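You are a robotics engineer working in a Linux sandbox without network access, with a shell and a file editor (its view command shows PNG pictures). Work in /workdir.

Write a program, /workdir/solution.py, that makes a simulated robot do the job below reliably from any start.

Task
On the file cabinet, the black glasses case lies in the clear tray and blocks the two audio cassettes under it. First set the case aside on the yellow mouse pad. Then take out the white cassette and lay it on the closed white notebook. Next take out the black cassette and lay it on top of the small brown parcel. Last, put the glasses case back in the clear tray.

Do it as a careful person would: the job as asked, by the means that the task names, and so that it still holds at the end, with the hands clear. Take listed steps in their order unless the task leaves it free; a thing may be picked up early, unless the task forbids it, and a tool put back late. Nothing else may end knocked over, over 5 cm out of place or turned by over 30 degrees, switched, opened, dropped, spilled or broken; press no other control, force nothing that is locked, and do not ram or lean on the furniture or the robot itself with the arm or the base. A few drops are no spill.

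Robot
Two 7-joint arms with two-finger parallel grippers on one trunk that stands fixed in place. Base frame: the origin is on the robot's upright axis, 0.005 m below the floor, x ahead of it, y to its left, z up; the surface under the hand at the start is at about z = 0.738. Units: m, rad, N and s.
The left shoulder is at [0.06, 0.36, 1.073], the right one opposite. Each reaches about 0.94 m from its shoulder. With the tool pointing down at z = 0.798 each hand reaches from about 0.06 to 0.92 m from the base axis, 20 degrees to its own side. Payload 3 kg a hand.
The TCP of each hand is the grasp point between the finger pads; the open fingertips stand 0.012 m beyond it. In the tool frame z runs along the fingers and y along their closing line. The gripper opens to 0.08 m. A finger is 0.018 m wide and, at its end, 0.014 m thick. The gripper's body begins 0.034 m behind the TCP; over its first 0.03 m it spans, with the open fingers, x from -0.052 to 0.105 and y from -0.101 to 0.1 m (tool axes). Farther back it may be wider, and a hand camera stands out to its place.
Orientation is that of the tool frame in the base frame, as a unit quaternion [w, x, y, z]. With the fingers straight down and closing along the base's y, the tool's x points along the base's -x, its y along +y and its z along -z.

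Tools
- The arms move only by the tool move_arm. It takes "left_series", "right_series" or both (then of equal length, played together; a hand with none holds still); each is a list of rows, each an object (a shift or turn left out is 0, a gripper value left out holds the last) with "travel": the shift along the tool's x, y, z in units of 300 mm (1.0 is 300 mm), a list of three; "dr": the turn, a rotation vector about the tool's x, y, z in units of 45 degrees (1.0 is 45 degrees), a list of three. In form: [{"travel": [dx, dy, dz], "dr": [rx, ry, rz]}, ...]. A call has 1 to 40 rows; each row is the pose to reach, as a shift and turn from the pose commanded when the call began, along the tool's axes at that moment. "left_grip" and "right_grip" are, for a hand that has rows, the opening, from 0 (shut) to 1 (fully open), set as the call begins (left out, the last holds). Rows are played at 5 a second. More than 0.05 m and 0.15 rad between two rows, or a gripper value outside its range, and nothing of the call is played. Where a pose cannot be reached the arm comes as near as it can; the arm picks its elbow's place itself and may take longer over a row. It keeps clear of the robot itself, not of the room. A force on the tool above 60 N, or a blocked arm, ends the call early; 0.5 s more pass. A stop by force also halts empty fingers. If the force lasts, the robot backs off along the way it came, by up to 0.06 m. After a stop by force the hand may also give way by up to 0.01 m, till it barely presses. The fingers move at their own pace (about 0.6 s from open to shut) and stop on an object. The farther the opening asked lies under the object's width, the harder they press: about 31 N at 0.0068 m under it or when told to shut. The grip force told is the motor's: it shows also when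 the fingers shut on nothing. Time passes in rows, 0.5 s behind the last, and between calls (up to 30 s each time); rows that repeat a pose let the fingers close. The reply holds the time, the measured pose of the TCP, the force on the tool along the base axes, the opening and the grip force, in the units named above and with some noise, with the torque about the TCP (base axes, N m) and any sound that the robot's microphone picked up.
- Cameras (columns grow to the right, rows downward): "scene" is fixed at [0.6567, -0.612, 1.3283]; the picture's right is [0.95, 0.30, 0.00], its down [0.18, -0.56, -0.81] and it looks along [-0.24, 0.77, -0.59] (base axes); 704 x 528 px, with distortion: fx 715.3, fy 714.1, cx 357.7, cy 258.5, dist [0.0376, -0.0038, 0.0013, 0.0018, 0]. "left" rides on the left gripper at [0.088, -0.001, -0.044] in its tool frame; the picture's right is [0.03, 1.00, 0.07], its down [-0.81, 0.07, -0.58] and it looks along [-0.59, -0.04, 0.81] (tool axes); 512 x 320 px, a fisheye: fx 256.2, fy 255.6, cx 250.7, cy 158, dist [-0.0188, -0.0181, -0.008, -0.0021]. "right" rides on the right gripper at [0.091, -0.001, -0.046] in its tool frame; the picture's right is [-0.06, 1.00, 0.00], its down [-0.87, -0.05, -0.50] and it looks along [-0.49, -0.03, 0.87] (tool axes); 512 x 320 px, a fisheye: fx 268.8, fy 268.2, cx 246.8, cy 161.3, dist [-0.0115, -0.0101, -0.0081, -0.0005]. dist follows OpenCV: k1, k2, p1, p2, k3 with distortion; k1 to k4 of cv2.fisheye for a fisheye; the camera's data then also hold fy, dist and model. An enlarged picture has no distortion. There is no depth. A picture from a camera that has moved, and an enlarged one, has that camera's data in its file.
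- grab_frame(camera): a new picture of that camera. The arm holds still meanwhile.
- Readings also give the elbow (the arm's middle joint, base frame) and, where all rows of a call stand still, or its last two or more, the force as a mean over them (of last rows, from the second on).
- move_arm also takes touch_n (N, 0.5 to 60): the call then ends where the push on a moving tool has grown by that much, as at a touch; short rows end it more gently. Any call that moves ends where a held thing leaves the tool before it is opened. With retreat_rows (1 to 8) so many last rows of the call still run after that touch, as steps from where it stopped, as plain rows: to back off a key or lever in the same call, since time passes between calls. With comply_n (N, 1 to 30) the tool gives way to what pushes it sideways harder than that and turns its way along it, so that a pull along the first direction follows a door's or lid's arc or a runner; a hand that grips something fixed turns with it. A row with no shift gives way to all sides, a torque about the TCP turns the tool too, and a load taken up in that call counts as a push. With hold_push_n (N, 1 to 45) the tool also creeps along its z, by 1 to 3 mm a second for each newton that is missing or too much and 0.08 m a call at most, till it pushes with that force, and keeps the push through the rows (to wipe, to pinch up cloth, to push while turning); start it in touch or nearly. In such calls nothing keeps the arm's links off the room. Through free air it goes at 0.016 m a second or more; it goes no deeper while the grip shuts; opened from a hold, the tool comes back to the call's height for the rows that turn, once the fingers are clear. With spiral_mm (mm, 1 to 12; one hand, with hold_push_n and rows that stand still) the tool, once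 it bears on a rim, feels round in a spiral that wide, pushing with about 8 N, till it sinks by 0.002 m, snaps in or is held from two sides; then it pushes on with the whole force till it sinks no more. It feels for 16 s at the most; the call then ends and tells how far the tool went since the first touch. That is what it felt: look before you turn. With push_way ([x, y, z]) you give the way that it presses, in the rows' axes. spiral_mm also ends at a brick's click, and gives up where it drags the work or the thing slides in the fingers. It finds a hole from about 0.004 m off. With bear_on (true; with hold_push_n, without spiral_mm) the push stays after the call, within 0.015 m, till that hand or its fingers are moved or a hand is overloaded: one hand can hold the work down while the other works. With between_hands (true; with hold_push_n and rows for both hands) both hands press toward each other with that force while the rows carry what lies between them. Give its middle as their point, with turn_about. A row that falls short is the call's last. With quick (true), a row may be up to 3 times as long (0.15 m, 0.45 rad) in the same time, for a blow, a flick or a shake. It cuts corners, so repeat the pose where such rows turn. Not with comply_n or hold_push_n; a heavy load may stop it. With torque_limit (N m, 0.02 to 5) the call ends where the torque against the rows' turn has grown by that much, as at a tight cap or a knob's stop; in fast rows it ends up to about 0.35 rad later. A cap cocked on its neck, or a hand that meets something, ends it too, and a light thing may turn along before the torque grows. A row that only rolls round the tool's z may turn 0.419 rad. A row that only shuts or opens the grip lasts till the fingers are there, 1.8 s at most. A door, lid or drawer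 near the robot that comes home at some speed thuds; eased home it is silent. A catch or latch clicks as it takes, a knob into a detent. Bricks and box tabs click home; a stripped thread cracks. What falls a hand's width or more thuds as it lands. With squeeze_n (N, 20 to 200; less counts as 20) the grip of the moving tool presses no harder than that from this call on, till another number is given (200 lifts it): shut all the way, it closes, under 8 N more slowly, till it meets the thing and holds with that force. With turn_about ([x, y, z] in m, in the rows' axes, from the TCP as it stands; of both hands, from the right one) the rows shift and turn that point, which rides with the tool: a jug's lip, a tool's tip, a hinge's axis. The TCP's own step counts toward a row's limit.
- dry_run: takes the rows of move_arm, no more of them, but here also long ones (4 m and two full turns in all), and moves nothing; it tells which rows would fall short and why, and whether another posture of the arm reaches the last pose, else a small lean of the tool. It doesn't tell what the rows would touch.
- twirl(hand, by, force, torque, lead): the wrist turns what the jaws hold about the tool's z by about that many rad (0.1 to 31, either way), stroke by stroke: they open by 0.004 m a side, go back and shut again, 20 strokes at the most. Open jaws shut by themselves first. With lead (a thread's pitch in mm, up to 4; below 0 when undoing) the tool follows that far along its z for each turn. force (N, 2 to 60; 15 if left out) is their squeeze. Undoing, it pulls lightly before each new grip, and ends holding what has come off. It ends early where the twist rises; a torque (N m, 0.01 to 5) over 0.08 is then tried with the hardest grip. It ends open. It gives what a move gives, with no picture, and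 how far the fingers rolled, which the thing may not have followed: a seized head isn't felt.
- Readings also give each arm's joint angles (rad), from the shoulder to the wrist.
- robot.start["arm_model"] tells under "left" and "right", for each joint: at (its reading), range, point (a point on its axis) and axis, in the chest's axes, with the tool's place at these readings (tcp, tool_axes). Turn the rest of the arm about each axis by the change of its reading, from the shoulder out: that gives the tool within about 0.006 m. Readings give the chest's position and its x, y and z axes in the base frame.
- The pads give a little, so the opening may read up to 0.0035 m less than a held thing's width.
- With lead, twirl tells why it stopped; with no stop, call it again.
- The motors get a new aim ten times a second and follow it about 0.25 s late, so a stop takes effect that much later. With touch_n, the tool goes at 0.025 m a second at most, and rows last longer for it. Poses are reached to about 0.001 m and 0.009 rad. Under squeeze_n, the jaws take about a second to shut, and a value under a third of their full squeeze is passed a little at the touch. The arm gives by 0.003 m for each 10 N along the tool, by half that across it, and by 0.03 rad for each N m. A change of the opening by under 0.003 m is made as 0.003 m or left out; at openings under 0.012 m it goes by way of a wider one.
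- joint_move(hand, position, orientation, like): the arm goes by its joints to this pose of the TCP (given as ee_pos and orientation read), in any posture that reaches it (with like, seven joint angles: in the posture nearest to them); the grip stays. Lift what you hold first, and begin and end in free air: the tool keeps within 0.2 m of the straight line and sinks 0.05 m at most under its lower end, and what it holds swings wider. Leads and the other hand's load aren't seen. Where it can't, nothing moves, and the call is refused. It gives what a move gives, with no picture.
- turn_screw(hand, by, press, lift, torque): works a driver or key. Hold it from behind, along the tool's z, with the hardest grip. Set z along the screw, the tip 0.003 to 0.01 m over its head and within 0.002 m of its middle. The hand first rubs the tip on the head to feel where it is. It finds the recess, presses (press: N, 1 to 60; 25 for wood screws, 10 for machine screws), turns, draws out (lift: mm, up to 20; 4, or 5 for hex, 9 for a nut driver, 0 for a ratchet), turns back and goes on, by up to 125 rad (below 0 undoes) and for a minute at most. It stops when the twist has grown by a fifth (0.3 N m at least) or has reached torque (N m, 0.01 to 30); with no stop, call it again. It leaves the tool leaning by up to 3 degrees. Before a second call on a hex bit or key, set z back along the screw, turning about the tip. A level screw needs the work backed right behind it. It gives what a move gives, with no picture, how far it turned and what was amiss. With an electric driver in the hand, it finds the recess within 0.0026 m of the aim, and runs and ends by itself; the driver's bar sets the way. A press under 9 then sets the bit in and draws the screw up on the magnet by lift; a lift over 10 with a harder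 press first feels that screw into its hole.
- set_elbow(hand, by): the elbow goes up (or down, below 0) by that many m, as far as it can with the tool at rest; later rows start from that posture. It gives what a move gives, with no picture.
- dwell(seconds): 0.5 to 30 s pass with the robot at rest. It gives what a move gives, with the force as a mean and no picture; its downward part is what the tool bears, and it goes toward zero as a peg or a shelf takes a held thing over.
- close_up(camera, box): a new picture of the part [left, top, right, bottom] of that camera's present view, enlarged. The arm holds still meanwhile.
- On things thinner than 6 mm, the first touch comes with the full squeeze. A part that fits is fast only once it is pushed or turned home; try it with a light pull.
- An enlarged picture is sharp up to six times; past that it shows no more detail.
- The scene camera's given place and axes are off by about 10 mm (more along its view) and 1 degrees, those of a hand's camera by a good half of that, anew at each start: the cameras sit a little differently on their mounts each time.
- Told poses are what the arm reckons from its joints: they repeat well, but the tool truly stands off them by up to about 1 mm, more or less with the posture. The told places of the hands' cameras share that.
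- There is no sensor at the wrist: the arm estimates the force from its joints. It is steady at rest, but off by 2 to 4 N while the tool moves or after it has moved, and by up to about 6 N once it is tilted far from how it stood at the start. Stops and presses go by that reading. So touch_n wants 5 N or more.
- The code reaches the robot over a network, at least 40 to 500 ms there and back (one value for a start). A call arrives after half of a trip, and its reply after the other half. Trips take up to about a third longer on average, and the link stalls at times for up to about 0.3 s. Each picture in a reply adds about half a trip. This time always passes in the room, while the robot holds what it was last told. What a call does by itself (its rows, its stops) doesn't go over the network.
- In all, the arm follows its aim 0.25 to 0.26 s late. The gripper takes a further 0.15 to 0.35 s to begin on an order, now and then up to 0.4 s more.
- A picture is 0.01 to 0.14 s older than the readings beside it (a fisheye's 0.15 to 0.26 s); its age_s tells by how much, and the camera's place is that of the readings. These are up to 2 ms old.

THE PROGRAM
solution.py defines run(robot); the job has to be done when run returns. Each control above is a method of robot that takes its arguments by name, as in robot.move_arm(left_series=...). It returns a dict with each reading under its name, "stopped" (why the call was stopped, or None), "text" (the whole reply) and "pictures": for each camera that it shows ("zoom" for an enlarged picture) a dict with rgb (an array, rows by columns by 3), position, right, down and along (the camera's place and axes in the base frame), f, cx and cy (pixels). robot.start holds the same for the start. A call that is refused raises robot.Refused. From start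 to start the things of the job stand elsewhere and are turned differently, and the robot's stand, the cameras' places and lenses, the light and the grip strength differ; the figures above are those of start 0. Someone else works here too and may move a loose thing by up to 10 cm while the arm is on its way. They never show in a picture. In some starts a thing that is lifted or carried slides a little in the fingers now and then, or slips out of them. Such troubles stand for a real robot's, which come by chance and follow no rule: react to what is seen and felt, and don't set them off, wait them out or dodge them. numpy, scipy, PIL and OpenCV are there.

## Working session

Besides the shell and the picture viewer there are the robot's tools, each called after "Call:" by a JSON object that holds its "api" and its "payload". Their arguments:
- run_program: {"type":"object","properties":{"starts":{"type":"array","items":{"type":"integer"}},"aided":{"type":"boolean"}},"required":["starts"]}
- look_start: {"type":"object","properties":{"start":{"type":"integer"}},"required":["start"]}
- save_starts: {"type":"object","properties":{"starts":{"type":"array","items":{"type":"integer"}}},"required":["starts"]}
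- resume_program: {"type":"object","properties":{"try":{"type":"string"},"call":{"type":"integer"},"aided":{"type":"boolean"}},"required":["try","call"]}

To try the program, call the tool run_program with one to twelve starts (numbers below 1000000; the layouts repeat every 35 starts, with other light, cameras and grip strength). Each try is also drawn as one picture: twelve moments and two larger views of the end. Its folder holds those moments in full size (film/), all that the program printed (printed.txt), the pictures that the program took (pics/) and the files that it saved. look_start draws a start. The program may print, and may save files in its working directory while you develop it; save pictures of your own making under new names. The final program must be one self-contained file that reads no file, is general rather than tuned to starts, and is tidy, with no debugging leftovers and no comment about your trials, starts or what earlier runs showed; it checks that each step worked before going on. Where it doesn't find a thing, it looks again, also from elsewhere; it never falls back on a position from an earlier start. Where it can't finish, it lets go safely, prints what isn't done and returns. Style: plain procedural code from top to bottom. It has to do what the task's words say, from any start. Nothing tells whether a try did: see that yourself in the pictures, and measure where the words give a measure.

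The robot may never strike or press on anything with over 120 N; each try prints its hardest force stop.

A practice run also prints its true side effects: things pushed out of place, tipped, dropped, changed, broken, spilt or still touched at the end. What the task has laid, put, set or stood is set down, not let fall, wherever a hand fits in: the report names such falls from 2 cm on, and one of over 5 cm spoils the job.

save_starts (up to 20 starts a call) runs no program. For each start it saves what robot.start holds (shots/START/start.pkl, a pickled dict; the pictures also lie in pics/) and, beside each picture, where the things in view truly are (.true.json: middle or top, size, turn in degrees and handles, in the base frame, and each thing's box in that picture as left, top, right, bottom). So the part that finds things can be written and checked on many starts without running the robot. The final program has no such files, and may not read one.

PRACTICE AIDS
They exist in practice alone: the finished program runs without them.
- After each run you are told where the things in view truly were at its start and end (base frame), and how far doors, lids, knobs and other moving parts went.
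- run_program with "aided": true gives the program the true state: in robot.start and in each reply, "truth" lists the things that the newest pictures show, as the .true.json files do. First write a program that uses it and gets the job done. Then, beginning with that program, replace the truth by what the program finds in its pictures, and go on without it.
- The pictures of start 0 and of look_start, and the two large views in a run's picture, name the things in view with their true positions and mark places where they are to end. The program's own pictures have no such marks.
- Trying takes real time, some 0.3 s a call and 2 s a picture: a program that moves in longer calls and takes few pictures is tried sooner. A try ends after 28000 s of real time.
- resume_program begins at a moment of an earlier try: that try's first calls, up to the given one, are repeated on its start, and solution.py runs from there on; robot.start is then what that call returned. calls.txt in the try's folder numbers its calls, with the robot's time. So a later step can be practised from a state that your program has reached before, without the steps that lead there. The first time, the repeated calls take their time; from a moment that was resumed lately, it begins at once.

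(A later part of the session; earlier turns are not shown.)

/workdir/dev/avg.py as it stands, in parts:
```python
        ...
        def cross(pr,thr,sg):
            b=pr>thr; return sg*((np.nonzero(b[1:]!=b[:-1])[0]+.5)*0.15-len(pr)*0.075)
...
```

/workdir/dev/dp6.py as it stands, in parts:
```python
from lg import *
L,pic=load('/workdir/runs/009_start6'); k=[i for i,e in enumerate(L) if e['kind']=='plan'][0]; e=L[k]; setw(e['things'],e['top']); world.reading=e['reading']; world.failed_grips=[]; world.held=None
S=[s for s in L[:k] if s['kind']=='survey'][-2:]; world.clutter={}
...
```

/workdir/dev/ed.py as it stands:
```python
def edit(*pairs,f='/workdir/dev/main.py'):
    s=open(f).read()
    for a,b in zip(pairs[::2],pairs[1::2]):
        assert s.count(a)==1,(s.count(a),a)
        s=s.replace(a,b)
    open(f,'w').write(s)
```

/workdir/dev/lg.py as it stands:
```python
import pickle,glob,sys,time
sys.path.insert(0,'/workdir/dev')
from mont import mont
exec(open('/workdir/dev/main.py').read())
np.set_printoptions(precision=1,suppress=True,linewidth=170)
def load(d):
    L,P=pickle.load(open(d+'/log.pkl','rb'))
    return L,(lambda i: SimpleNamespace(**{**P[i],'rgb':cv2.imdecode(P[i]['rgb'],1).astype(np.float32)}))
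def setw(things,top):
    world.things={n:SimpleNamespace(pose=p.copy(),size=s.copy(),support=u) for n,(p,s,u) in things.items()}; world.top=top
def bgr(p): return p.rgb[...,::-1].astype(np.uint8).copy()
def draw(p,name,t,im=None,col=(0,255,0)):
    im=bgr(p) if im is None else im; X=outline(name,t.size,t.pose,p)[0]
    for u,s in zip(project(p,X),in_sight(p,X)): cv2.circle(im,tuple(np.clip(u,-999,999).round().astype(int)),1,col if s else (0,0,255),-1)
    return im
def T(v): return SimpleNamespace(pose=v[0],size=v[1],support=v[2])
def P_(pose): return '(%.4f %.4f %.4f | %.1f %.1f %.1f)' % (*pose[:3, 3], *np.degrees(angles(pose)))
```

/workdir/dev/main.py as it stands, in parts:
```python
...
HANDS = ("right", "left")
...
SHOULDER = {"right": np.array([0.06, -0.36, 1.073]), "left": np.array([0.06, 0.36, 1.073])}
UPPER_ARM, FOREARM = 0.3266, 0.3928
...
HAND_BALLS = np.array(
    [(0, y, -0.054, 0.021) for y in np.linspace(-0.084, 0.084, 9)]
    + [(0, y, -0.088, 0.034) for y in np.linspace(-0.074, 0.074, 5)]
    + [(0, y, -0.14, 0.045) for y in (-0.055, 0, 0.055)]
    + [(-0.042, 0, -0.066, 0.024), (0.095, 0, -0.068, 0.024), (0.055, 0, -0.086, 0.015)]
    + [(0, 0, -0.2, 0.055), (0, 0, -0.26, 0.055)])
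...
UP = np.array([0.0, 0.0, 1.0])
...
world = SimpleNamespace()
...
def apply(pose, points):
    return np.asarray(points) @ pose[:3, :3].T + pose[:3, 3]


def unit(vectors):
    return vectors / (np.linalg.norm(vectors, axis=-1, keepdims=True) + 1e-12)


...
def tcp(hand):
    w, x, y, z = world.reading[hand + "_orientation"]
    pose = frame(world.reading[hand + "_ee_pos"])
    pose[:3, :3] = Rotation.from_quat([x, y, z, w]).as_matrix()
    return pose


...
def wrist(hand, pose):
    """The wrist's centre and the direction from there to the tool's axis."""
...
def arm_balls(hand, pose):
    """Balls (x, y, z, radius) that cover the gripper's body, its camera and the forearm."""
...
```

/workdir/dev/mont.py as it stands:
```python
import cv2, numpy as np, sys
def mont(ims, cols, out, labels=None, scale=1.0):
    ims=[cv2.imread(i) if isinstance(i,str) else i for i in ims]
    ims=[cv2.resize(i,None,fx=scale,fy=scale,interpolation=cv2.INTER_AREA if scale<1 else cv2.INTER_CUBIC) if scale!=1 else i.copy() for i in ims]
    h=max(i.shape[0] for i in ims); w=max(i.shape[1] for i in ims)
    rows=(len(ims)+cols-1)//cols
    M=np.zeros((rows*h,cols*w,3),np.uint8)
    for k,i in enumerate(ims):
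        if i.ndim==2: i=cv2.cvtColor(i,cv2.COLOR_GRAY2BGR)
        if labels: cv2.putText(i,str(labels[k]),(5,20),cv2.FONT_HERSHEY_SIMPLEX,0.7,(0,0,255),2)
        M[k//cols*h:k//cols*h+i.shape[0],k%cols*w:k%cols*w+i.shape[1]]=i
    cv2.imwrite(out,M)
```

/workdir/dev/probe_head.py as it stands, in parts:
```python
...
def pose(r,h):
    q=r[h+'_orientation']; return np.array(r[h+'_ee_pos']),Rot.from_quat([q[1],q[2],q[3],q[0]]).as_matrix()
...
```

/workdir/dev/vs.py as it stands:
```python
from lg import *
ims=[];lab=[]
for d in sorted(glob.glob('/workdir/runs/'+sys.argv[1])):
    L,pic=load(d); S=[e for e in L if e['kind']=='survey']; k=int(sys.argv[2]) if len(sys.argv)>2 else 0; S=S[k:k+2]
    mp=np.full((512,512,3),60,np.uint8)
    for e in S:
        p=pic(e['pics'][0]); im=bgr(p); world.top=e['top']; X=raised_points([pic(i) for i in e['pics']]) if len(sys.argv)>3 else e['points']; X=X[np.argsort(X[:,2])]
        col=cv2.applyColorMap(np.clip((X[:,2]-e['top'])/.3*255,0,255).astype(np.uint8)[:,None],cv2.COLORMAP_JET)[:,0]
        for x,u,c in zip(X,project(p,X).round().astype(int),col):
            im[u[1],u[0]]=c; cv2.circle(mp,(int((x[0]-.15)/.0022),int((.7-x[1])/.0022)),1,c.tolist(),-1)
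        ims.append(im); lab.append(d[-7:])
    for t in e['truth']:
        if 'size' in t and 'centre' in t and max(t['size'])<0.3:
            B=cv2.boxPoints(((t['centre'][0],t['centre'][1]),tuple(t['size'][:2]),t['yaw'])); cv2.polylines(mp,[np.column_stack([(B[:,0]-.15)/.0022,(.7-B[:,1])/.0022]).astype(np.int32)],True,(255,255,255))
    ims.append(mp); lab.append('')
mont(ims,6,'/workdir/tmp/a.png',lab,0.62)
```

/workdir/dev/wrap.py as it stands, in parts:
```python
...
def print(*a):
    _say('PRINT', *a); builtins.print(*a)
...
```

View /workdir/tmp/a.png

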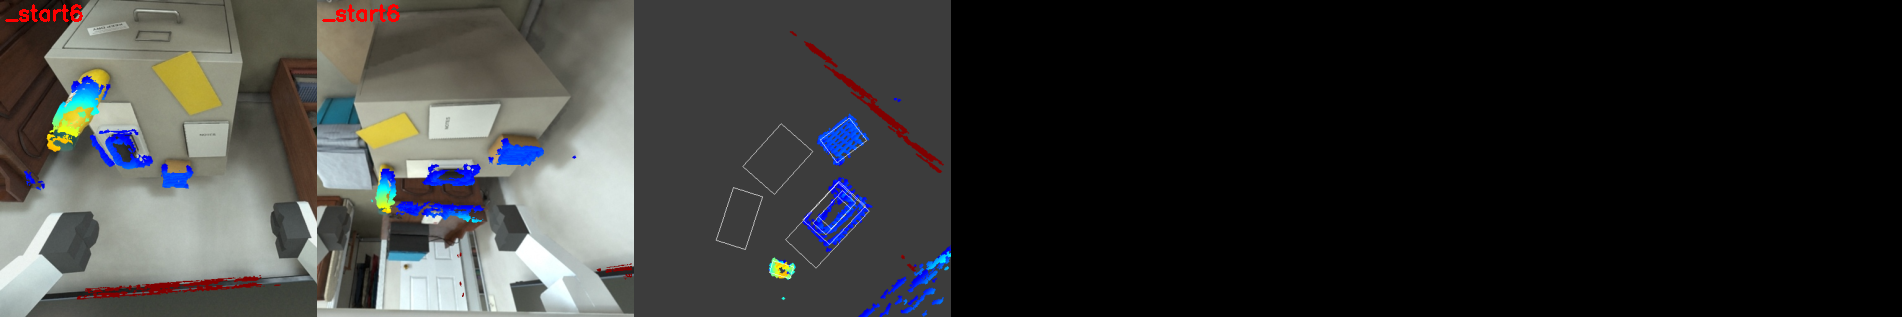

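```bash
cd /workdir; ls runs/005_start6 runs/005_start6/film; python - <<'E'
import pickle,json
s=pickle.load(open('shots/6/start.pkl','rb'))
import numpy as np
np.set_printoptions(precision=3,suppress=True)
print(s['arm_model']['right'])
print(s.keys())
E
```

```text
runs/005_start6:
calls.txt
film
film.png
log.pkl
pics
printed.txt
solution.py

runs/005_start6/film:
00_0s.png
01_23s.png
02_39s.png
03_63s.png
04_86s.png
05_99s.png
06_123s.png
07_140s.png
08_164s.png
09_197s.png
10_225s.png
11_259s.png
{'at': [0.25726, -0.07557, 0.08482, 2.17712, 0.00838, 1.0383, 0.34069], 'range': [[-2.86234, 2.86234], [-1.72788, 1.72788], [-2.86234, 2.86234], [0.10472, 3.03687], [-2.86234, 2.86234], [-0.57596, 3.12414], [-3.64774, 2.07694]], 'point': [[0.06, -0.36, 0.0], [0.06, -0.36, 0.0], [0.0369, -0.3661, 0.3151], [0.1144, -0.3385, 0.3213], [0.466, -0.2142, 0.198], [0.466, -0.2142, 0.198], [0.5492, -0.1849, 0.0912]], 'axis': [[0.0, 0.0, 1.0], [-0.2545, 0.9671, 0.0], [-0.0731, -0.0192, 0.9971], [-0.3353, 0.9421, -0.0064], [0.8135, 0.2861, -0.5063], [-0.3313, 0.9435, 0.0008], [0.0012, 0.0013, -1.0]], 'slides': [False, False, False, False, False, False, False], 'tcp': [0.5493, -0.1848, -0.0088], 'tool_axes': [[-1.0, 0.0031, -0.0012], [0.0031, 1.0, 0.0013], [0.0012, 0.0013, -1.0]]}
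dict_keys(['stopped', 'text', 't', 'left_ee_pos', 'left_orientation', 'left_force', 'left_moment', 'left_gripper_width', 'left_grip_force', 'left_joint angles', 'left_elbow', 'right_ee_pos', 'right_orientation', 'right_force', 'right_moment', 'right_gripper_width', 'right_grip_force', 'right_joint angles', 'right_elbow', 'chest position', 'chest axes', 'pictures', 'arm_model'])
```

View /workdir/runs/005_start6/film.png

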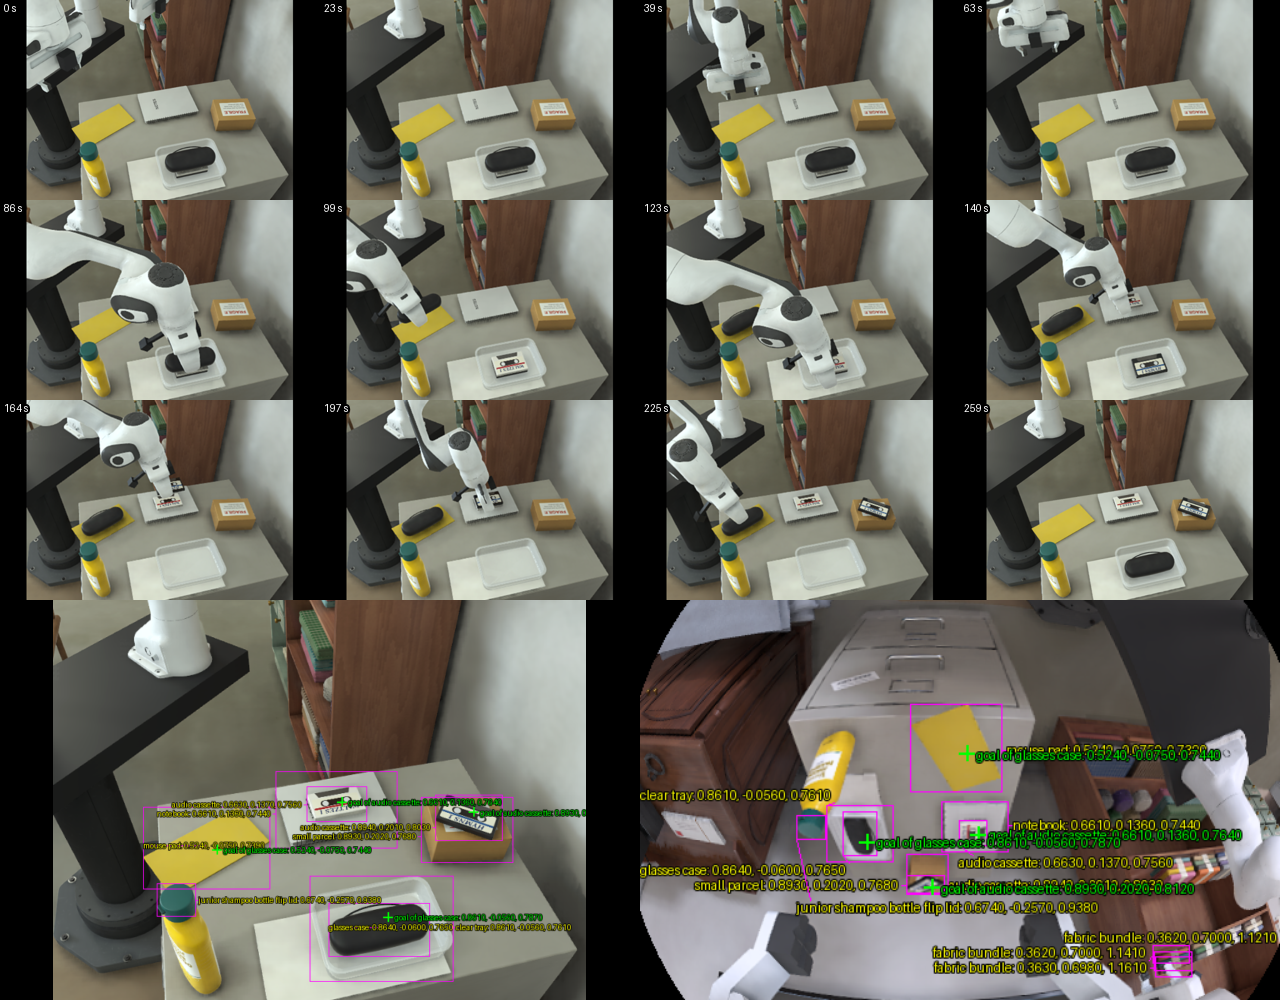

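```bash
cd /workdir/dev; python - <<'E'
from ed import edit
edit('''    centre = wrist(hand, pose)[0]
    span = np.linalg.norm(SHOULDER[hand] - centre)
    back = (SHOULDER[hand] - centre) / span
    foot = min((span**2 + FOREARM**2 - UPPER_ARM**2) / (2 * span), FOREARM)
    elbow = centre + foot * back + np.sqrt(FOREARM**2 - foot**2) * unit(UP - back[2] * back)
    return np.vstack([np.column_stack([apply(pose, HAND_BALLS[:, :3]), HAND_BALLS[:, 3]]),
                      np.linspace([*centre, 0.09], [*elbow, 0.075], 7)])
''','''    centre = wrist(hand, pose)[0]
    span = np.linalg.norm(SHOULDER[hand] - centre)
    back = (SHOULDER[hand] - centre) / span
    slope = FOREARM_CRANK + np.arccos(min(1, (span**2 + FOREARM**2 - UPPER_ARM**2) / (2 * span * FOREARM)))
    forearm = FOREARM * (np.cos(slope) * back + np.sin(slope) * unit(UP - back[2] * back))
    motor = centre + 0.075 * unit(np.cross(pose[:3, 2], forearm))
    return np.vstack([np.column_stack([apply(pose, HAND_BALLS[:, :3]), HAND_BALLS[:, 3]]),
                      np.linspace([*centre, 0.065], [*centre + forearm, 0.08], 7),
                      np.linspace([*motor, 0.065], [*motor + forearm / 2, 0.05], 4)])
''','''UPPER_ARM, FOREARM = 0.3266, 0.3928
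''','''UPPER_ARM, FOREARM, FOREARM_CRANK = 0.3266, 0.3928, 0.21
''')
E
python dp6.py | head -12
cat > fk.py <<'E'
from lg import *
np.set_printoptions(precision=3)
def fk(m,q,chest):
    P=np.array(m['point']);A=np.array(m['axis'])
    for j in range(7):
        R=Rotation.from_rotvec(A[j]*(q[j]-m['at'][j])).as_matrix()
        P[j+1:]=P[j]+(P[j+1:]-P[j])@R.T;A[j+1:]=A[j+1:]@R.T
    return P+chest,A
E=[]
for d in sorted(glob.glob('/workdir/runs/00[56]_*')):
    L=pickle.load(open(d+'/log.pkl','rb')); s=pickle.load(open('/workdir/shots/%s/start.pkl'%d.split('start')[1],'rb'))
    for e in L:
        world.reading=e['reading']; h=e['hand']
        if h not in HANDS: continue
        P,A=fk(s['arm_model'][h],world.reading[h+'_joint angles'],np.array(world.reading['chest position']))
        b=arm_balls(h,tcp(h))[len(HAND_BALLS):,:3]
        if tcp(h)[2,3]<0.95: E.append(np.r_[P[4]-b[0],P[4]+0.075*A[5]-b[7],P[4]-0.196*A[4]-b[3]])
E=np.array(E); print(len(E)); print(np.percentile(E,[0,5,50,95,100],axis=0))
E
python fk.py
```

```text
2
right (0.0300 -0.0050 0.0020 | 180.0 -11.5 0.0) 2.28 0.07 spare 0.006 0.290 room 0.011 0.051 23
right (0.0300 -0.0050 0.0020 | 180.0 -17.2 0.0) 4.35 0.08 spare 0.019 0.299 room -0.001 0.046 23
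0.1 0.02 3.141592653589793 -0.018 0.019 24 [-0.272  0.037  0.2  ] 0.0086
0.1 0.03 3.141592653589793 -0.009 0.017 24 [-0.272  0.037  0.2  ] 0.0081
0.2 0.02 3.141592653589793 -0.003 0.014 23 [-0.258  0.023  0.2  ] 0.0085
0.2 0.03 3.141592653589793 0.006 0.011 23 [-0.258  0.023  0.2  ] 0.0081
0.25 0.02 3.141592653589793 0.004 0.009 23 [-0.258  0.023  0.2  ] 0.0085
0.25 0.03 3.141592653589793 0.013 0.005 23 [-0.258  0.023  0.2  ] 0.0081
0.3 0.02 3.141592653589793 0.011 0.004 23 [-0.258  0.023  0.2  ] 0.0085
0.3 0.03 3.141592653589793 0.019 -0.001 23 [-0.258  0.023  0.2  ] 0.0081
0.4 0.02 3.141592653589793 0.022 -0.007 23 [-0.258  0.023  0.2  ] 0.0085
436
[[-0.017 -0.026 -0.005 -0.072 -0.046 -0.01  -0.038 -0.26  -0.364]
 [-0.007 -0.019 -0.001 -0.022 -0.031 -0.003 -0.008 -0.19  -0.311]
 [ 0.004 -0.007 -0.    -0.001 -0.01  -0.     0.014 -0.025 -0.003]
 [ 0.018  0.013  0.002  0.016  0.018  0.004  0.279  0.022 -0.   ]
 [ 0.035  0.047  0.014  0.051  0.12   0.02   0.356  0.061  0.009]]
```

```bash
cd /workdir/dev; python - <<'E'
from lg import *
ims=[cv2.imread('/workdir/runs/005_start6/film/'+f) for f in ('08_164s.png','09_197s.png')]
mont(ims,2,'/workdir/tmp/a.png',['r','l'],0.8)
s=pickle.load(open('/workdir/shots/6/start.pkl','rb')); print(s['arm_model']['left'])
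E
```

```text
{'at': [0.14382, -0.15027, 0.10036, 2.448, 0.02007, 0.84439, 0.23038], 'range': [[-2.86234, 2.86234], [-1.72788, 1.72788], [-2.86234, 2.86234], [0.10472, 3.03687], [-2.86234, 2.86234], [-0.57596, 3.12414], [-3.64774, 2.07694]], 'point': [[0.06, 0.36, 0.0], [0.06, 0.36, 0.0], [0.0132, 0.3668, 0.3124], [0.0923, 0.347, 0.3247], [0.4246, 0.2675, 0.131], [0.4246, 0.2675, 0.131], [0.5101, 0.2475, 0.0239]], 'axis': [[0.0, 0.0, -1.0], [0.1434, 0.9897, 0.0], [0.1482, -0.0215, -0.9887], [0.2408, 0.9705, 0.015], [-0.7272, 0.1701, 0.665], [0.2278, 0.9737, 0.0], [0.0011, -0.0003, 1.0]], 'slides': [False, False, False, False, False, False, False], 'tcp': [0.51, 0.2475, -0.0761], 'tool_axes': [[-1.0, -0.0005, 0.0011], [-0.0005, 1.0, 0.0003], [-0.0011, 0.0003, -1.0]]}
```

View /workdir/tmp/a.png

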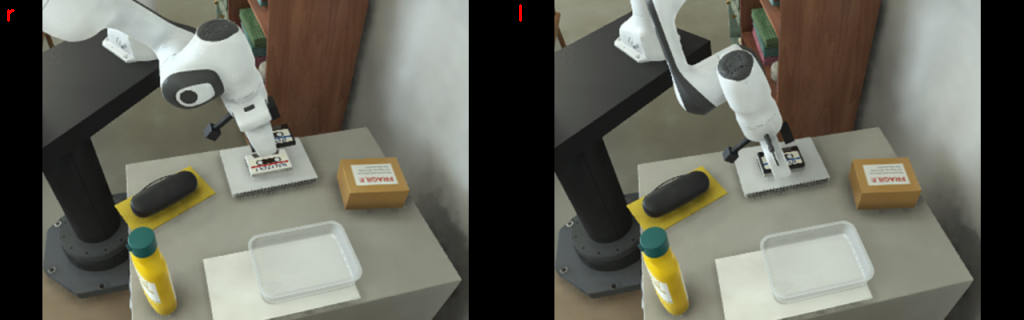

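```bash
cd /workdir/dev; python - <<'E'
from ed import edit
edit('''    motor = centre + 0.075 * unit(np.cross(pose[:3, 2], forearm))
''','''    motor = centre + 0.075 * unit(np.cross(forearm, pose[:3, 2]) * SHOULDER[hand][1])
''','''the gripper's body, its camera and the forearm."""''','''the gripper's body, its camera, the forearm and the wrist's motor."""''')
E
python dp6.py | head -4; cat main.py wrap.py > ../solution.py
```

```text
2
right (0.0300 -0.0050 0.0020 | 180.0 -11.5 0.0) 2.28 0.07 spare 0.006 0.290 room 0.011 0.051 23
right (0.0300 -0.0050 0.0020 | 180.0 -17.2 0.0) 4.35 0.08 spare 0.019 0.299 room -0.001 0.046 23
0.1 0.02 3.141592653589793 -0.018 0.019 24 [-0.272  0.037  0.2  ] 0.0086
```

Call:
{"api": "run_program", "payload": {"starts": [6,2,3,5,14,16], "aided": true}}

```text
start 6: the program ran to its end; ended at 132 s after 74 calls; force stops 0; side effects: none; picture: runs/010_start6/film.png
truly, at the start (base frame, m): glasses case middle [0.861, -0.055, 0.787], turned -133.0 degrees; mouse pad middle [0.524, -0.075, 0.739], turned 72.0 degrees; audio cassette middle [0.861, -0.055, 0.762], turned -133.0 degrees; notebook middle [0.661, 0.136, 0.744], turned 138.0 degrees; audio cassette middle [0.861, -0.055, 0.751], turned -133.0 degrees; small parcel middle [0.893, 0.202, 0.768], turned -143.0 degrees; clear tray middle [0.861, -0.056, 0.761], turned -43.0 degrees; junior shampoo bottle flip lid middle [0.674, -0.257, 0.938], turned to -0.0 degrees (shut 0.0, open 150.0); junior shampoo bottle middle [0.674, -0.257, 0.835], turned -18.0 degrees; writing pad middle [0.836, -0.1, 0.74], turned -43.0 degrees
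truly, at the end (base frame, m): glasses case middle [0.861, -0.055, 0.787], turned -133.0 degrees; mouse pad middle [0.524, -0.075, 0.739], turned 72.0 degrees; audio cassette middle [0.861, -0.055, 0.762], turned -133.0 degrees; notebook middle [0.661, 0.136, 0.744], turned 138.0 degrees; audio cassette middle [0.861, -0.055, 0.751], turned -133.0 degrees; small parcel middle [0.893, 0.202, 0.768], turned -143.0 degrees; clear tray middle [0.861, -0.056, 0.761], turned -43.0 degrees; fabric bundle middle [0.363, 0.698, 1.161], turned -45.0 degrees; fabric bundle middle [0.362, 0.7, 1.141], turned -42.0 degrees; fabric bundle middle [0.362, 0.7, 1.121], turned -43.0 degrees; junior shampoo bottle flip lid middle [0.674, -0.257, 0.938], turned to -0.0 degrees (shut 0.0, open 150.0)
truly, parts that move: junior shampoo bottle flip lid turns from 0 (shut) to 150 (open) degrees: -0 at the start, -0 to -0 on the way, -0 at the end
Stopped: the glasses case could not be brought to the mouse pad.
Not done: glasses case to the mouse pad; white cassette to the notebook; black cassette to the parcel; glasses case to the tray

start 2: the program ran to its end; ended at 456 s after 268 calls; force stops 0; side effects: none; picture: runs/010_start2/film.png
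truly, at the start (base frame, m): glasses case middle [0.804, -0.096, 0.778], turned -137.0 degrees; mouse pad middle [0.557, -0.095, 0.732], turned -47.0 degrees; audio cassette middle [0.804, -0.096, 0.754], turned -137.0 degrees; notebook middle [0.644, 0.063, 0.736], turned -155.0 degrees; audio cassette middle [0.804, -0.096, 0.743], turned -137.0 degrees; small parcel middle [0.756, 0.176, 0.76], turned -59.0 degrees; clear tray middle [0.802, -0.098, 0.753], turned -47.0 degrees; writing pad middle [0.777, -0.139, 0.732], turned -47.0 degrees
truly, at the end (base frame, m): glasses case middle [0.802, -0.101, 0.756], turned -137.0 degrees; mouse pad middle [0.557, -0.095, 0.732], turned -47.0 degrees; audio cassette middle [0.64, 0.062, 0.748], turned -65.0 degrees; notebook middle [0.644, 0.063, 0.736], turned -155.0 degrees; audio cassette middle [0.756, 0.175, 0.796], turned -59.0 degrees; small parcel middle [0.756, 0.176, 0.76], turned -59.0 degrees; clear tray middle [0.802, -0.097, 0.753], turned -47.0 degrees; fabric bundle middle [0.405, 0.738, 1.133], turned -45.0 degrees; fabric bundle middle [0.404, 0.737, 1.113], turned -47.0 degrees
Done: the cassettes lie on the notebook and the parcel, and the glasses case is back in the tray.

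start 3: the program ran to its end; ended at 481 s after 267 calls; force stops 0; side effects: none; picture: runs/010_start3/film.png
truly, at the start (base frame, m): glasses case middle [0.826, -0.072, 0.782], turned -137.0 degrees; mouse pad middle [0.479, -0.029, 0.733], turned -88.0 degrees; audio cassette middle [0.826, -0.072, 0.756], turned -137.0 degrees; notebook middle [0.668, 0.078, 0.737], turned -145.0 degrees; audio cassette middle [0.826, -0.072, 0.745], turned -137.0 degrees; small parcel middle [0.812, 0.17, 0.761], turned -166.0 degrees; clear tray middle [0.827, -0.071, 0.756], turned -47.0 degrees; succulent middle [0.61, -0.257, 0.784], turned -167.0 degrees; supplement bottle middle [0.764, 0.304, 0.778], turned -63.0 degrees; writing pad middle [0.799, -0.115, 0.733], turned -47.0 degrees
truly, at the end (base frame, m): glasses case middle [0.83, -0.076, 0.76], turned -137.0 degrees; mouse pad middle [0.479, -0.029, 0.733], turned -88.0 degrees; audio cassette middle [0.666, 0.077, 0.749], turned -145.0 degrees; notebook middle [0.668, 0.078, 0.737], turned -145.0 degrees; audio cassette middle [0.814, 0.17, 0.797], turned 164.0 degrees; small parcel middle [0.812, 0.17, 0.761], turned -166.0 degrees; clear tray middle [0.827, -0.071, 0.756], turned -47.0 degrees; fabric bundle middle [0.356, 0.693, 1.154], turned -49.0 degrees; fabric bundle middle [0.355, 0.695, 1.134], turned -45.0 degrees; fabric bundle middle [0.355, 0.695, 1.114], turned -47.0 degrees
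Done: the cassettes lie on the notebook and the parcel, and the glasses case is back in the tray.

start 5: the program ran to its end; ended at 379 s after 265 calls; force stops 0; side effects: none; picture: runs/010_start5/film.png
truly, at the start (base frame, m): glasses case middle [0.676, -0.169, 0.79], turned 176.0 degrees; mouse pad middle [0.422, 0.114, 0.743], turned 48.0 degrees; audio cassette middle [0.676, -0.169, 0.765], turned 176.0 degrees; notebook middle [0.679, 0.058, 0.748], turned -177.0 degrees; audio cassette middle [0.676, -0.169, 0.754], turned 176.0 degrees; small parcel middle [0.867, -0.009, 0.771], turned -71.0 degrees; clear tray middle [0.674, -0.169, 0.764], turned -94.0 degrees; writing pad middle [0.625, -0.178, 0.743], turned -94.0 degrees; junior shampoo bottle flip lid middle [0.89, -0.206, 0.941], turned to -0.0 degrees (shut 0.0, open 150.0); junior shampoo bottle middle [0.89, -0.206, 0.838], turned 137.0 degrees
truly, at the end (base frame, m): glasses case middle [0.672, -0.176, 0.768], turned 176.0 degrees; mouse pad middle [0.422, 0.114, 0.743], turned 48.0 degrees; audio cassette middle [0.676, 0.06, 0.76], turned -87.0 degrees; notebook middle [0.679, 0.058, 0.748], turned -177.0 degrees; audio cassette middle [0.867, -0.009, 0.807], turned -161.0 degrees; small parcel middle [0.867, -0.009, 0.771], turned -71.0 degrees; clear tray middle [0.675, -0.169, 0.764], turned -94.0 degrees
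truly, parts that move: junior shampoo bottle flip lid turns from 0 (shut) to 150 (open) degrees: -0 at the start, -0 to -0 on the way, -0 at the end
Done: the cassettes lie on the notebook and the parcel, and the glasses case is back in the tray.

start 14: the program ran to its end; ended at 444 s after 244 calls; force stops 0; side effects: none; picture: runs/010_start14/film.png
truly, at the start (base frame, m): glasses case middle [0.763, 0.015, 0.773], turned -129.0 degrees; mouse pad middle [0.518, -0.018, 0.726], turned -39.0 degrees; audio cassette middle [0.763, 0.015, 0.749], turned -129.0 degrees; notebook middle [0.562, 0.143, 0.731], turned -123.0 degrees; audio cassette middle [0.763, 0.015, 0.738], turned -129.0 degrees; small parcel middle [0.678, 0.274, 0.755], turned -55.0 degrees; clear tray middle [0.762, 0.013, 0.748], turned -39.0 degrees; writing pad middle [0.742, -0.032, 0.727], turned -39.0 degrees
truly, at the end (base frame, m): glasses case middle [0.758, 0.009, 0.751], turned 51.0 degrees; mouse pad middle [0.518, -0.018, 0.726], turned -39.0 degrees; audio cassette middle [0.562, 0.14, 0.743], turned 148.0 degrees; notebook middle [0.562, 0.143, 0.731], turned -123.0 degrees; audio cassette middle [0.679, 0.273, 0.79], turned 125.0 degrees; small parcel middle [0.678, 0.274, 0.755], turned -55.0 degrees; clear tray middle [0.767, 0.01, 0.748], turned -39.0 degrees
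Done: the cassettes lie on the notebook and the parcel, and the glasses case is back in the tray.

start 16: the program ran to its end; ended at 397 s after 265 calls; force stops 0; side effects: none; picture: runs/010_start16/film.png
truly, at the start (base frame, m): glasses case middle [0.868, -0.103, 0.786], turned -138.0 degrees; mouse pad middle [0.57, -0.109, 0.737], turned 6.0 degrees; audio cassette middle [0.869, -0.103, 0.76], turned -138.0 degrees; notebook middle [0.707, 0.048, 0.742], turned -135.0 degrees; audio cassette middle [0.869, -0.103, 0.749], turned -138.0 degrees; small parcel middle [0.818, 0.206, 0.766], turned -17.0 degrees; clear tray middle [0.869, -0.102, 0.76], turned -48.0 degrees; supplement bottle middle [0.69, -0.308, 0.789], turned 65.0 degrees; writing pad middle [0.84, -0.146, 0.738], turned -48.0 degrees; supplement bottle middle [0.926, 0.086, 0.789], turned -138.0 degrees
truly, at the end (base frame, m): glasses case middle [0.874, -0.107, 0.764], turned -140.0 degrees; mouse pad middle [0.57, -0.109, 0.737], turned 6.0 degrees; audio cassette middle [0.704, 0.047, 0.753], turned 135.0 degrees; notebook middle [0.707, 0.048, 0.742], turned -135.0 degrees; audio cassette middle [0.818, 0.206, 0.801], turned 163.0 degrees; small parcel middle [0.818, 0.206, 0.766], turned -17.0 degrees; clear tray middle [0.87, -0.104, 0.76], turned -48.0 degrees; fabric bundle middle [0.424, 0.68, 1.159], turned -50.0 degrees; fabric bundle middle [0.424, 0.682, 1.139], turned -47.0 degrees; fabric bundle middle [0.424, 0.682, 1.119], turned -48.0 degrees
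Done: the cassettes lie on the notebook and the parcel, and the glasses case is back in the tray.
```

```bash
cd /workdir/runs; for s in 2 3 5 14 16; do echo "== $s"; grep -E "PLAN|aim|grip|STOP|PRINT|FAILED|MOVED|tight" 010_start$s/trace.txt | cut -c1-150; done; cd ../dev; sed -i 's/009_start6/010_start6/' dp6.py; python dp6.py
```

```text
== 2
 129.0 PLAN#12 case pad right call 72 (0.0000 -0.0050 0.0020 | 180.0 0.0 0.0) cost 0.18 0.15 room 0.041 0.044 finger 0.0017 0.0s
 152.1   grip 0.0645 of 0.0569 force 39.8 call 79
 156.8   aim#15 0.78 (-0.0011 -0.0016 -0.0015 | 0.0 -0.1 -3.8) w 0.0645 ERR [-1  0 -2] yaw 0 tilt 1
 200.5 PLAN#22 white notebook right call 114 (0.0100 -0.0000 0.0095 | 180.0 0.0 0.0) cost 0.04 0.17 room 0.024 0.014 finger 0.0065 0.1s
 223.1   grip 0.0630 of 0.0640 force 40.6 call 123
 227.6   aim#25 0.99 (-0.0011 -0.0008 0.0002 | -0.1 0.0 -0.1) w 0.0630 ERR [ 0 -1 -1] yaw -0 tilt 0
 272.1 PLAN#32 black white right call 158 (0.0000 0.0000 0.0101 | 180.0 -5.7 0.0) cost 0.04 0.17 room 0.014 0.022 finger 0.0021 0.1s
 295.4   grip 0.0630 of 0.0640 force 39.9 call 167
 300.1   see#34 white FAILED (0.6395 0.0614 0.7480 | -65.3 -0.2 -0.1) L 0.100  ERR [ 0 -1  0] yaw -0 tilt 0
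 304.3   aim#36 0.98 (0.0000 -0.0004 0.0002 | -0.1 0.0 -0.3) w 0.0630 ERR [ 0 -1 -1] yaw -0 tilt 0
 319.6 PLAN#39 black parcel left call 185 (0.0000 0.0000 0.0095 | 0.0 0.0 0.0) cost 0.04 0.06 room 0.020 0.048 finger 0.0053 0.2s
 344.0   grip 0.0630 of 0.0640 force 39.9 call 195
 348.0   aim#42 0.99 (-0.0008 -0.0008 0.0004 | 0.0 0.4 -0.2) w 0.0630 ERR [-1  0  0] yaw 0 tilt 0
 394.3 PLAN#49 case tray right call 231 (0.0000 -0.0050 0.0020 | 180.0 0.0 0.0) cost 0.15 0.18 room 0.044 0.020 finger 0.0088 0.1s
 416.7   grip 0.0640 of 0.0569 force 39.2 call 238
 421.7   aim#52 0.76 (0.0006 -0.0009 0.0003 | -0.0 0.1 -5.7) w 0.0640 ERR [ 0 -1  0] yaw 0 tilt 0
 445.6 PRINT Done: the cassettes lie on the notebook and the parcel, and the glasses case is back in the tray.
== 3
  71.8   see#3 pad 1.00 (0.4853 -0.0420 0.7330 | -87.4 0.0 0.0) L 0.206 MOVED 0.014 ERR [13  6  0] yaw 1 tilt 0
 137.1 PLAN#12 case pad right call 74 (0.0100 -0.0050 0.0020 | 180.0 -5.7 0.0) cost 0.19 0.09 room 0.041 0.055 finger 0.0087 0.0s
 137.1   tight -0.017
 162.8   grip 0.0707 of 0.0628 force 26.7 call 81
 168.5   aim#15 0.75 (-0.0003 -0.0007 -0.0002 | 0.2 0.6 -6.4) w 0.0706 ERR [-1 -1  0] yaw -1 tilt 1
 214.7 PLAN#22 white notebook right call 116 (0.0100 -0.0000 0.0107 | 180.0 -11.5 0.0) cost 0.02 0.20 room 0.020 0.040 finger 0.0101 0.1s
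 238.6   grip 0.0632 of 0.0640 force 26.2 call 125
 243.2   aim#25 0.99 (0.0008 0.0001 0.0008 | 0.0 -0.4 0.3) w 0.0632 ERR [0 0 0] yaw -1 tilt 0
 290.3 PLAN#32 black white right call 160 (0.0100 -0.0000 0.0107 | 180.0 -11.5 0.0) cost 0.16 0.00 room 0.011 0.047 finger 0.0055 0.1s
 314.5   grip 0.0632 of 0.0640 force 27.3 call 169
 319.2   aim#35 0.99 (0.0006 -0.0000 0.0012 | 0.0 -0.2 0.2) w 0.0632 ERR [0 0 0] yaw 0 tilt 0
 334.2 PLAN#38 black parcel left call 184 (0.0000 0.0000 0.0095 | 180.0 0.0 0.0) cost 0.10 0.27 room 0.048 0.025 finger 0.0051 0.2s
 359.6   grip 0.0632 of 0.0640 force 27.5 call 194
 363.6   aim#41 0.98 (0.0003 -0.0001 -0.0000 | -0.0 -0.0 0.4) w 0.0632 ERR [0 0 0] yaw 0 tilt 1
 414.0 PLAN#48 case tray right call 230 (0.0100 -0.0050 0.0020 | 180.0 -5.7 0.0) cost 0.10 0.44 room 0.056 0.018 finger 0.0114 0.1s
 438.1   grip 0.0705 of 0.0624 force 26.7 call 237
 444.0   aim#51 0.75 (0.0001 -0.0005 -0.0010 | 0.0 -0.2 -5.3) w 0.0705 ERR [-1  0  0] yaw 0 tilt 0
 469.3 PRINT Done: the cassettes lie on the notebook and the parcel, and the glasses case is back in the tray.
== 5
 114.5 PLAN#12 case pad right call 74 (0.0000 -0.0050 0.0020 | 180.0 0.0 0.0) cost 0.02 0.00 room 0.041 0.054 finger 0.0033 0.0s
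 134.0   grip 0.0670 of 0.0596 force 35.3 call 81
 139.9   aim#15 0.82 (0.0001 -0.0005 -0.0005 | 0.0 2.2 -3.8) w 0.0670 ERR [-1  0 -2] yaw -0 tilt 3
 176.4 PLAN#22 white notebook right call 116 (0.0000 0.0000 0.0095 | 180.0 0.0 0.0) cost 0.01 0.10 room 0.022 0.032 finger 0.0078 0.1s
 195.2   grip 0.0630 of 0.0640 force 35.6 call 125
 200.1   aim#25 0.92 (0.0000 -0.0003 0.0014 | -0.1 -0.0 -0.0) w 0.0630 ERR [ 0 -1  0] yaw 0 tilt 1
 237.8 PLAN#32 black white right call 160 (0.0000 0.0000 0.0095 | 180.0 0.0 0.0) cost 0.14 0.10 room 0.011 0.037 finger 0.0026 0.1s
 256.6   grip 0.0630 of 0.0640 force 35.9 call 169
 261.6   aim#35 0.94 (0.0004 -0.0010 0.0017 | -0.0 0.1 -0.0) w 0.0630 ERR [ 0 -1  0] yaw -0 tilt 0
 273.5 PLAN#38 black parcel right call 184 (0.0200 -0.0000 0.0113 | 180.0 -22.9 0.0) cost 0.13 0.39 room 0.015 0.030 finger 0.0067 0.2s
 286.6   grip 0.0630 of 0.0640 force 35.9 call 193
 290.6   aim#41 0.92 (0.0001 -0.0003 0.0010 | -0.0 0.3 0.3) w 0.0630 ERR [-1 -1  0] yaw 0 tilt 0
 328.3 PLAN#48 case tray right call 228 (0.0000 -0.0050 0.0020 | 180.0 0.0 0.0) cost 0.00 0.01 room 0.054 0.019 finger 0.0091 0.1s
 348.0   grip 0.0670 of 0.0587 force 35.5 call 235
 354.0   aim#51 0.86 (-0.0010 -0.0007 -0.0011 | 0.1 1.0 -1.1) w 0.0666 ERR [ 0 -1  0] yaw 0 tilt 5
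 373.3 PRINT Done: the cassettes lie on the notebook and the parcel, and the glasses case is back in the tray.
== 14
  73.0   see#3 pad 1.00 (0.5256 -0.0293 0.7272 | -38.8 0.0 0.0) L 0.192 MOVED 0.013 ERR [13 -4  1] yaw 0 tilt 0
 138.7 PLAN#12 case pad left call 74 (0.0000 -0.0050 0.0020 | 180.0 0.0 0.0) cost 0.16 0.00 room 0.043 0.044 finger 0.0032 0.1s
 162.1   grip 0.0666 of 0.0569 force 23.8 call 81
 166.9   aim#15 0.72 (0.0002 -0.0001 -0.0016 | 0.2 0.7 1.9) w 0.0660 ERR [-1  0  1] yaw -0 tilt 7
 216.8 PLAN#22 white notebook left call 117 (0.0000 0.0000 0.0095 | 180.0 0.0 0.0) cost 0.43 0.00 room 0.025 0.029 finger 0.0032 0.1s
 241.7   grip 0.0631 of 0.0640 force 23.9 call 126
 246.7   aim#25 0.97 (-0.0004 -0.0004 -0.0059 | 0.1 0.9 -0.2) w 0.0631 ERR [ 1 -1  1] yaw -0 tilt 1
 295.5 PLAN#32 black parcel left call 162 (0.0000 0.0000 0.0095 | 180.0 0.0 0.0) cost 0.48 0.06 room 0.015 0.048 finger -0.0023 0.1s
 319.2   grip 0.0631 of 0.0640 force 24.1 call 171
 324.5   aim#35 0.97 (-0.0002 -0.0006 -0.0039 | 0.0 0.3 -0.8) w 0.0631 ERR [ 2 -1  2] yaw 0 tilt 2
 373.4 PLAN#42 case tray left call 207 (0.0000 -0.0050 0.0020 | 180.0 0.0 0.0) cost 0.00 0.43 room 0.046 0.020 finger 0.0101 0.1s
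 396.9   grip 0.0664 of 0.0570 force 23.3 call 214
 402.0   aim#45 0.82 (0.0001 -0.0008 -0.0015 | 0.0 0.4 -5.4) w 0.0664 ERR [0 0 0] yaw 0 tilt 1
 432.4 PRINT Done: the cassettes lie on the notebook and the parcel, and the glasses case is back in the tray.
== 16
 115.4 PLAN#12 case pad right call 72 (0.0200 -0.0050 0.0020 | 180.0 -11.5 0.0) cost 0.29 0.02 room 0.039 0.050 finger 0.0096 0.0s
 136.0   grip 0.0680 of 0.0625 force 63.3 call 79
 141.0   aim#15 0.92 (-0.0014 -0.0010 -0.0013 | -0.1 0.7 -7.2) w 0.0680 ERR [ 0  1 -1] yaw 0 tilt 1
 178.4 PLAN#22 white notebook right call 114 (0.0100 -0.0000 0.0110 | 180.0 -17.2 0.0) cost 0.31 0.18 room 0.014 0.032 finger 0.0119 0.1s
 198.5   grip 0.0628 of 0.0640 force 65.6 call 123
 203.1   aim#25 0.71 (0.0071 0.0003 0.0012 | 0.0 -9.4 -1.6) w 0.0628 ERR [7 0 4] yaw 0 tilt 11
 241.6 PLAN#32 black white right call 158 (0.0200 -0.0000 0.0110 | 180.0 -17.2 0.0) cost 0.27 0.19 room 0.012 0.034 finger 0.0060 0.1s
 261.9   grip 0.0628 of 0.0640 force 64.7 call 167
 266.6   aim#35 0.73 (-0.0012 -0.0002 0.0009 | 0.0 1.9 0.7) w 0.0628 ERR [-2  0  1] yaw -0 tilt 0
 278.8 PLAN#38 black parcel left call 182 (0.0000 0.0000 0.0095 | 180.0 0.0 0.0) cost 0.01 0.00 room 0.048 0.048 finger 0.0050 0.2s
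 300.4   grip 0.0628 of 0.0640 force 64.7 call 192
 304.4   aim#41 0.97 (0.0003 -0.0002 0.0000 | -0.0 0.1 0.2) w 0.0628 ERR [0 0 0] yaw 0 tilt 0
 345.2 PLAN#48 case tray right call 228 (0.0300 -0.0050 0.0020 | 180.0 -11.5 0.0) cost 0.02 0.28 room 0.055 0.017 finger 0.0115 0.1s
 364.9   grip 0.0594 of 0.0620 force 64.5 call 235
 370.3   aim#51 0.80 (-0.0012 -0.0051 -0.0006 | -0.1 0.5 -6.0) w 0.0592 ERR [ 1 -1  0] yaw 2 tilt 0
 390.6 PRINT Done: the cassettes lie on the notebook and the parcel, and the glasses case is back in the tray.
0
0.1 0.02 3.141592653589793 -0.016 -0.002 25 [-0.314  0.067  0.33 ] 0.0092
0.1 0.03 3.141592653589793 -0.008 -0.004 25 [-0.314  0.067  0.33 ] 0.0082
0.2 0.02 3.141592653589793 -0.002 -0.01 25 [-0.314  0.067  0.33 ] 0.0092
0.2 0.03 3.141592653589793 0.007 -0.02 25 [-0.314  0.067  0.33 ] 0.0083
0.25 0.02 3.141592653589793 0.005 -0.016 25 [-0.314  0.067  0.33 ] 0.0092
0.25 0.03 3.141592653589793 0.013 -0.022 25 [-0.314  0.067  0.33 ] 0.0083
0.3 0.02 3.141592653589793 0.011 -0.018 25 [-0.314  0.067  0.33 ] 0.0092
0.3 0.03 3.141592653589793 0.019 -0.023 25 [-0.314  0.067  0.33 ] 0.0083
0.4 0.02 3.141592653589793 0.022 -0.019 25 [-0.314  0.067  0.33 ] 0.0092
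0.4 0.03 3.141592653589793 0.03 -0.023 25 [-0.314  0.067  0.33 ] 0.0083
```

```bash
cd /workdir/dev; python vs.py '010_*' 2
```

```text
(no output)
```

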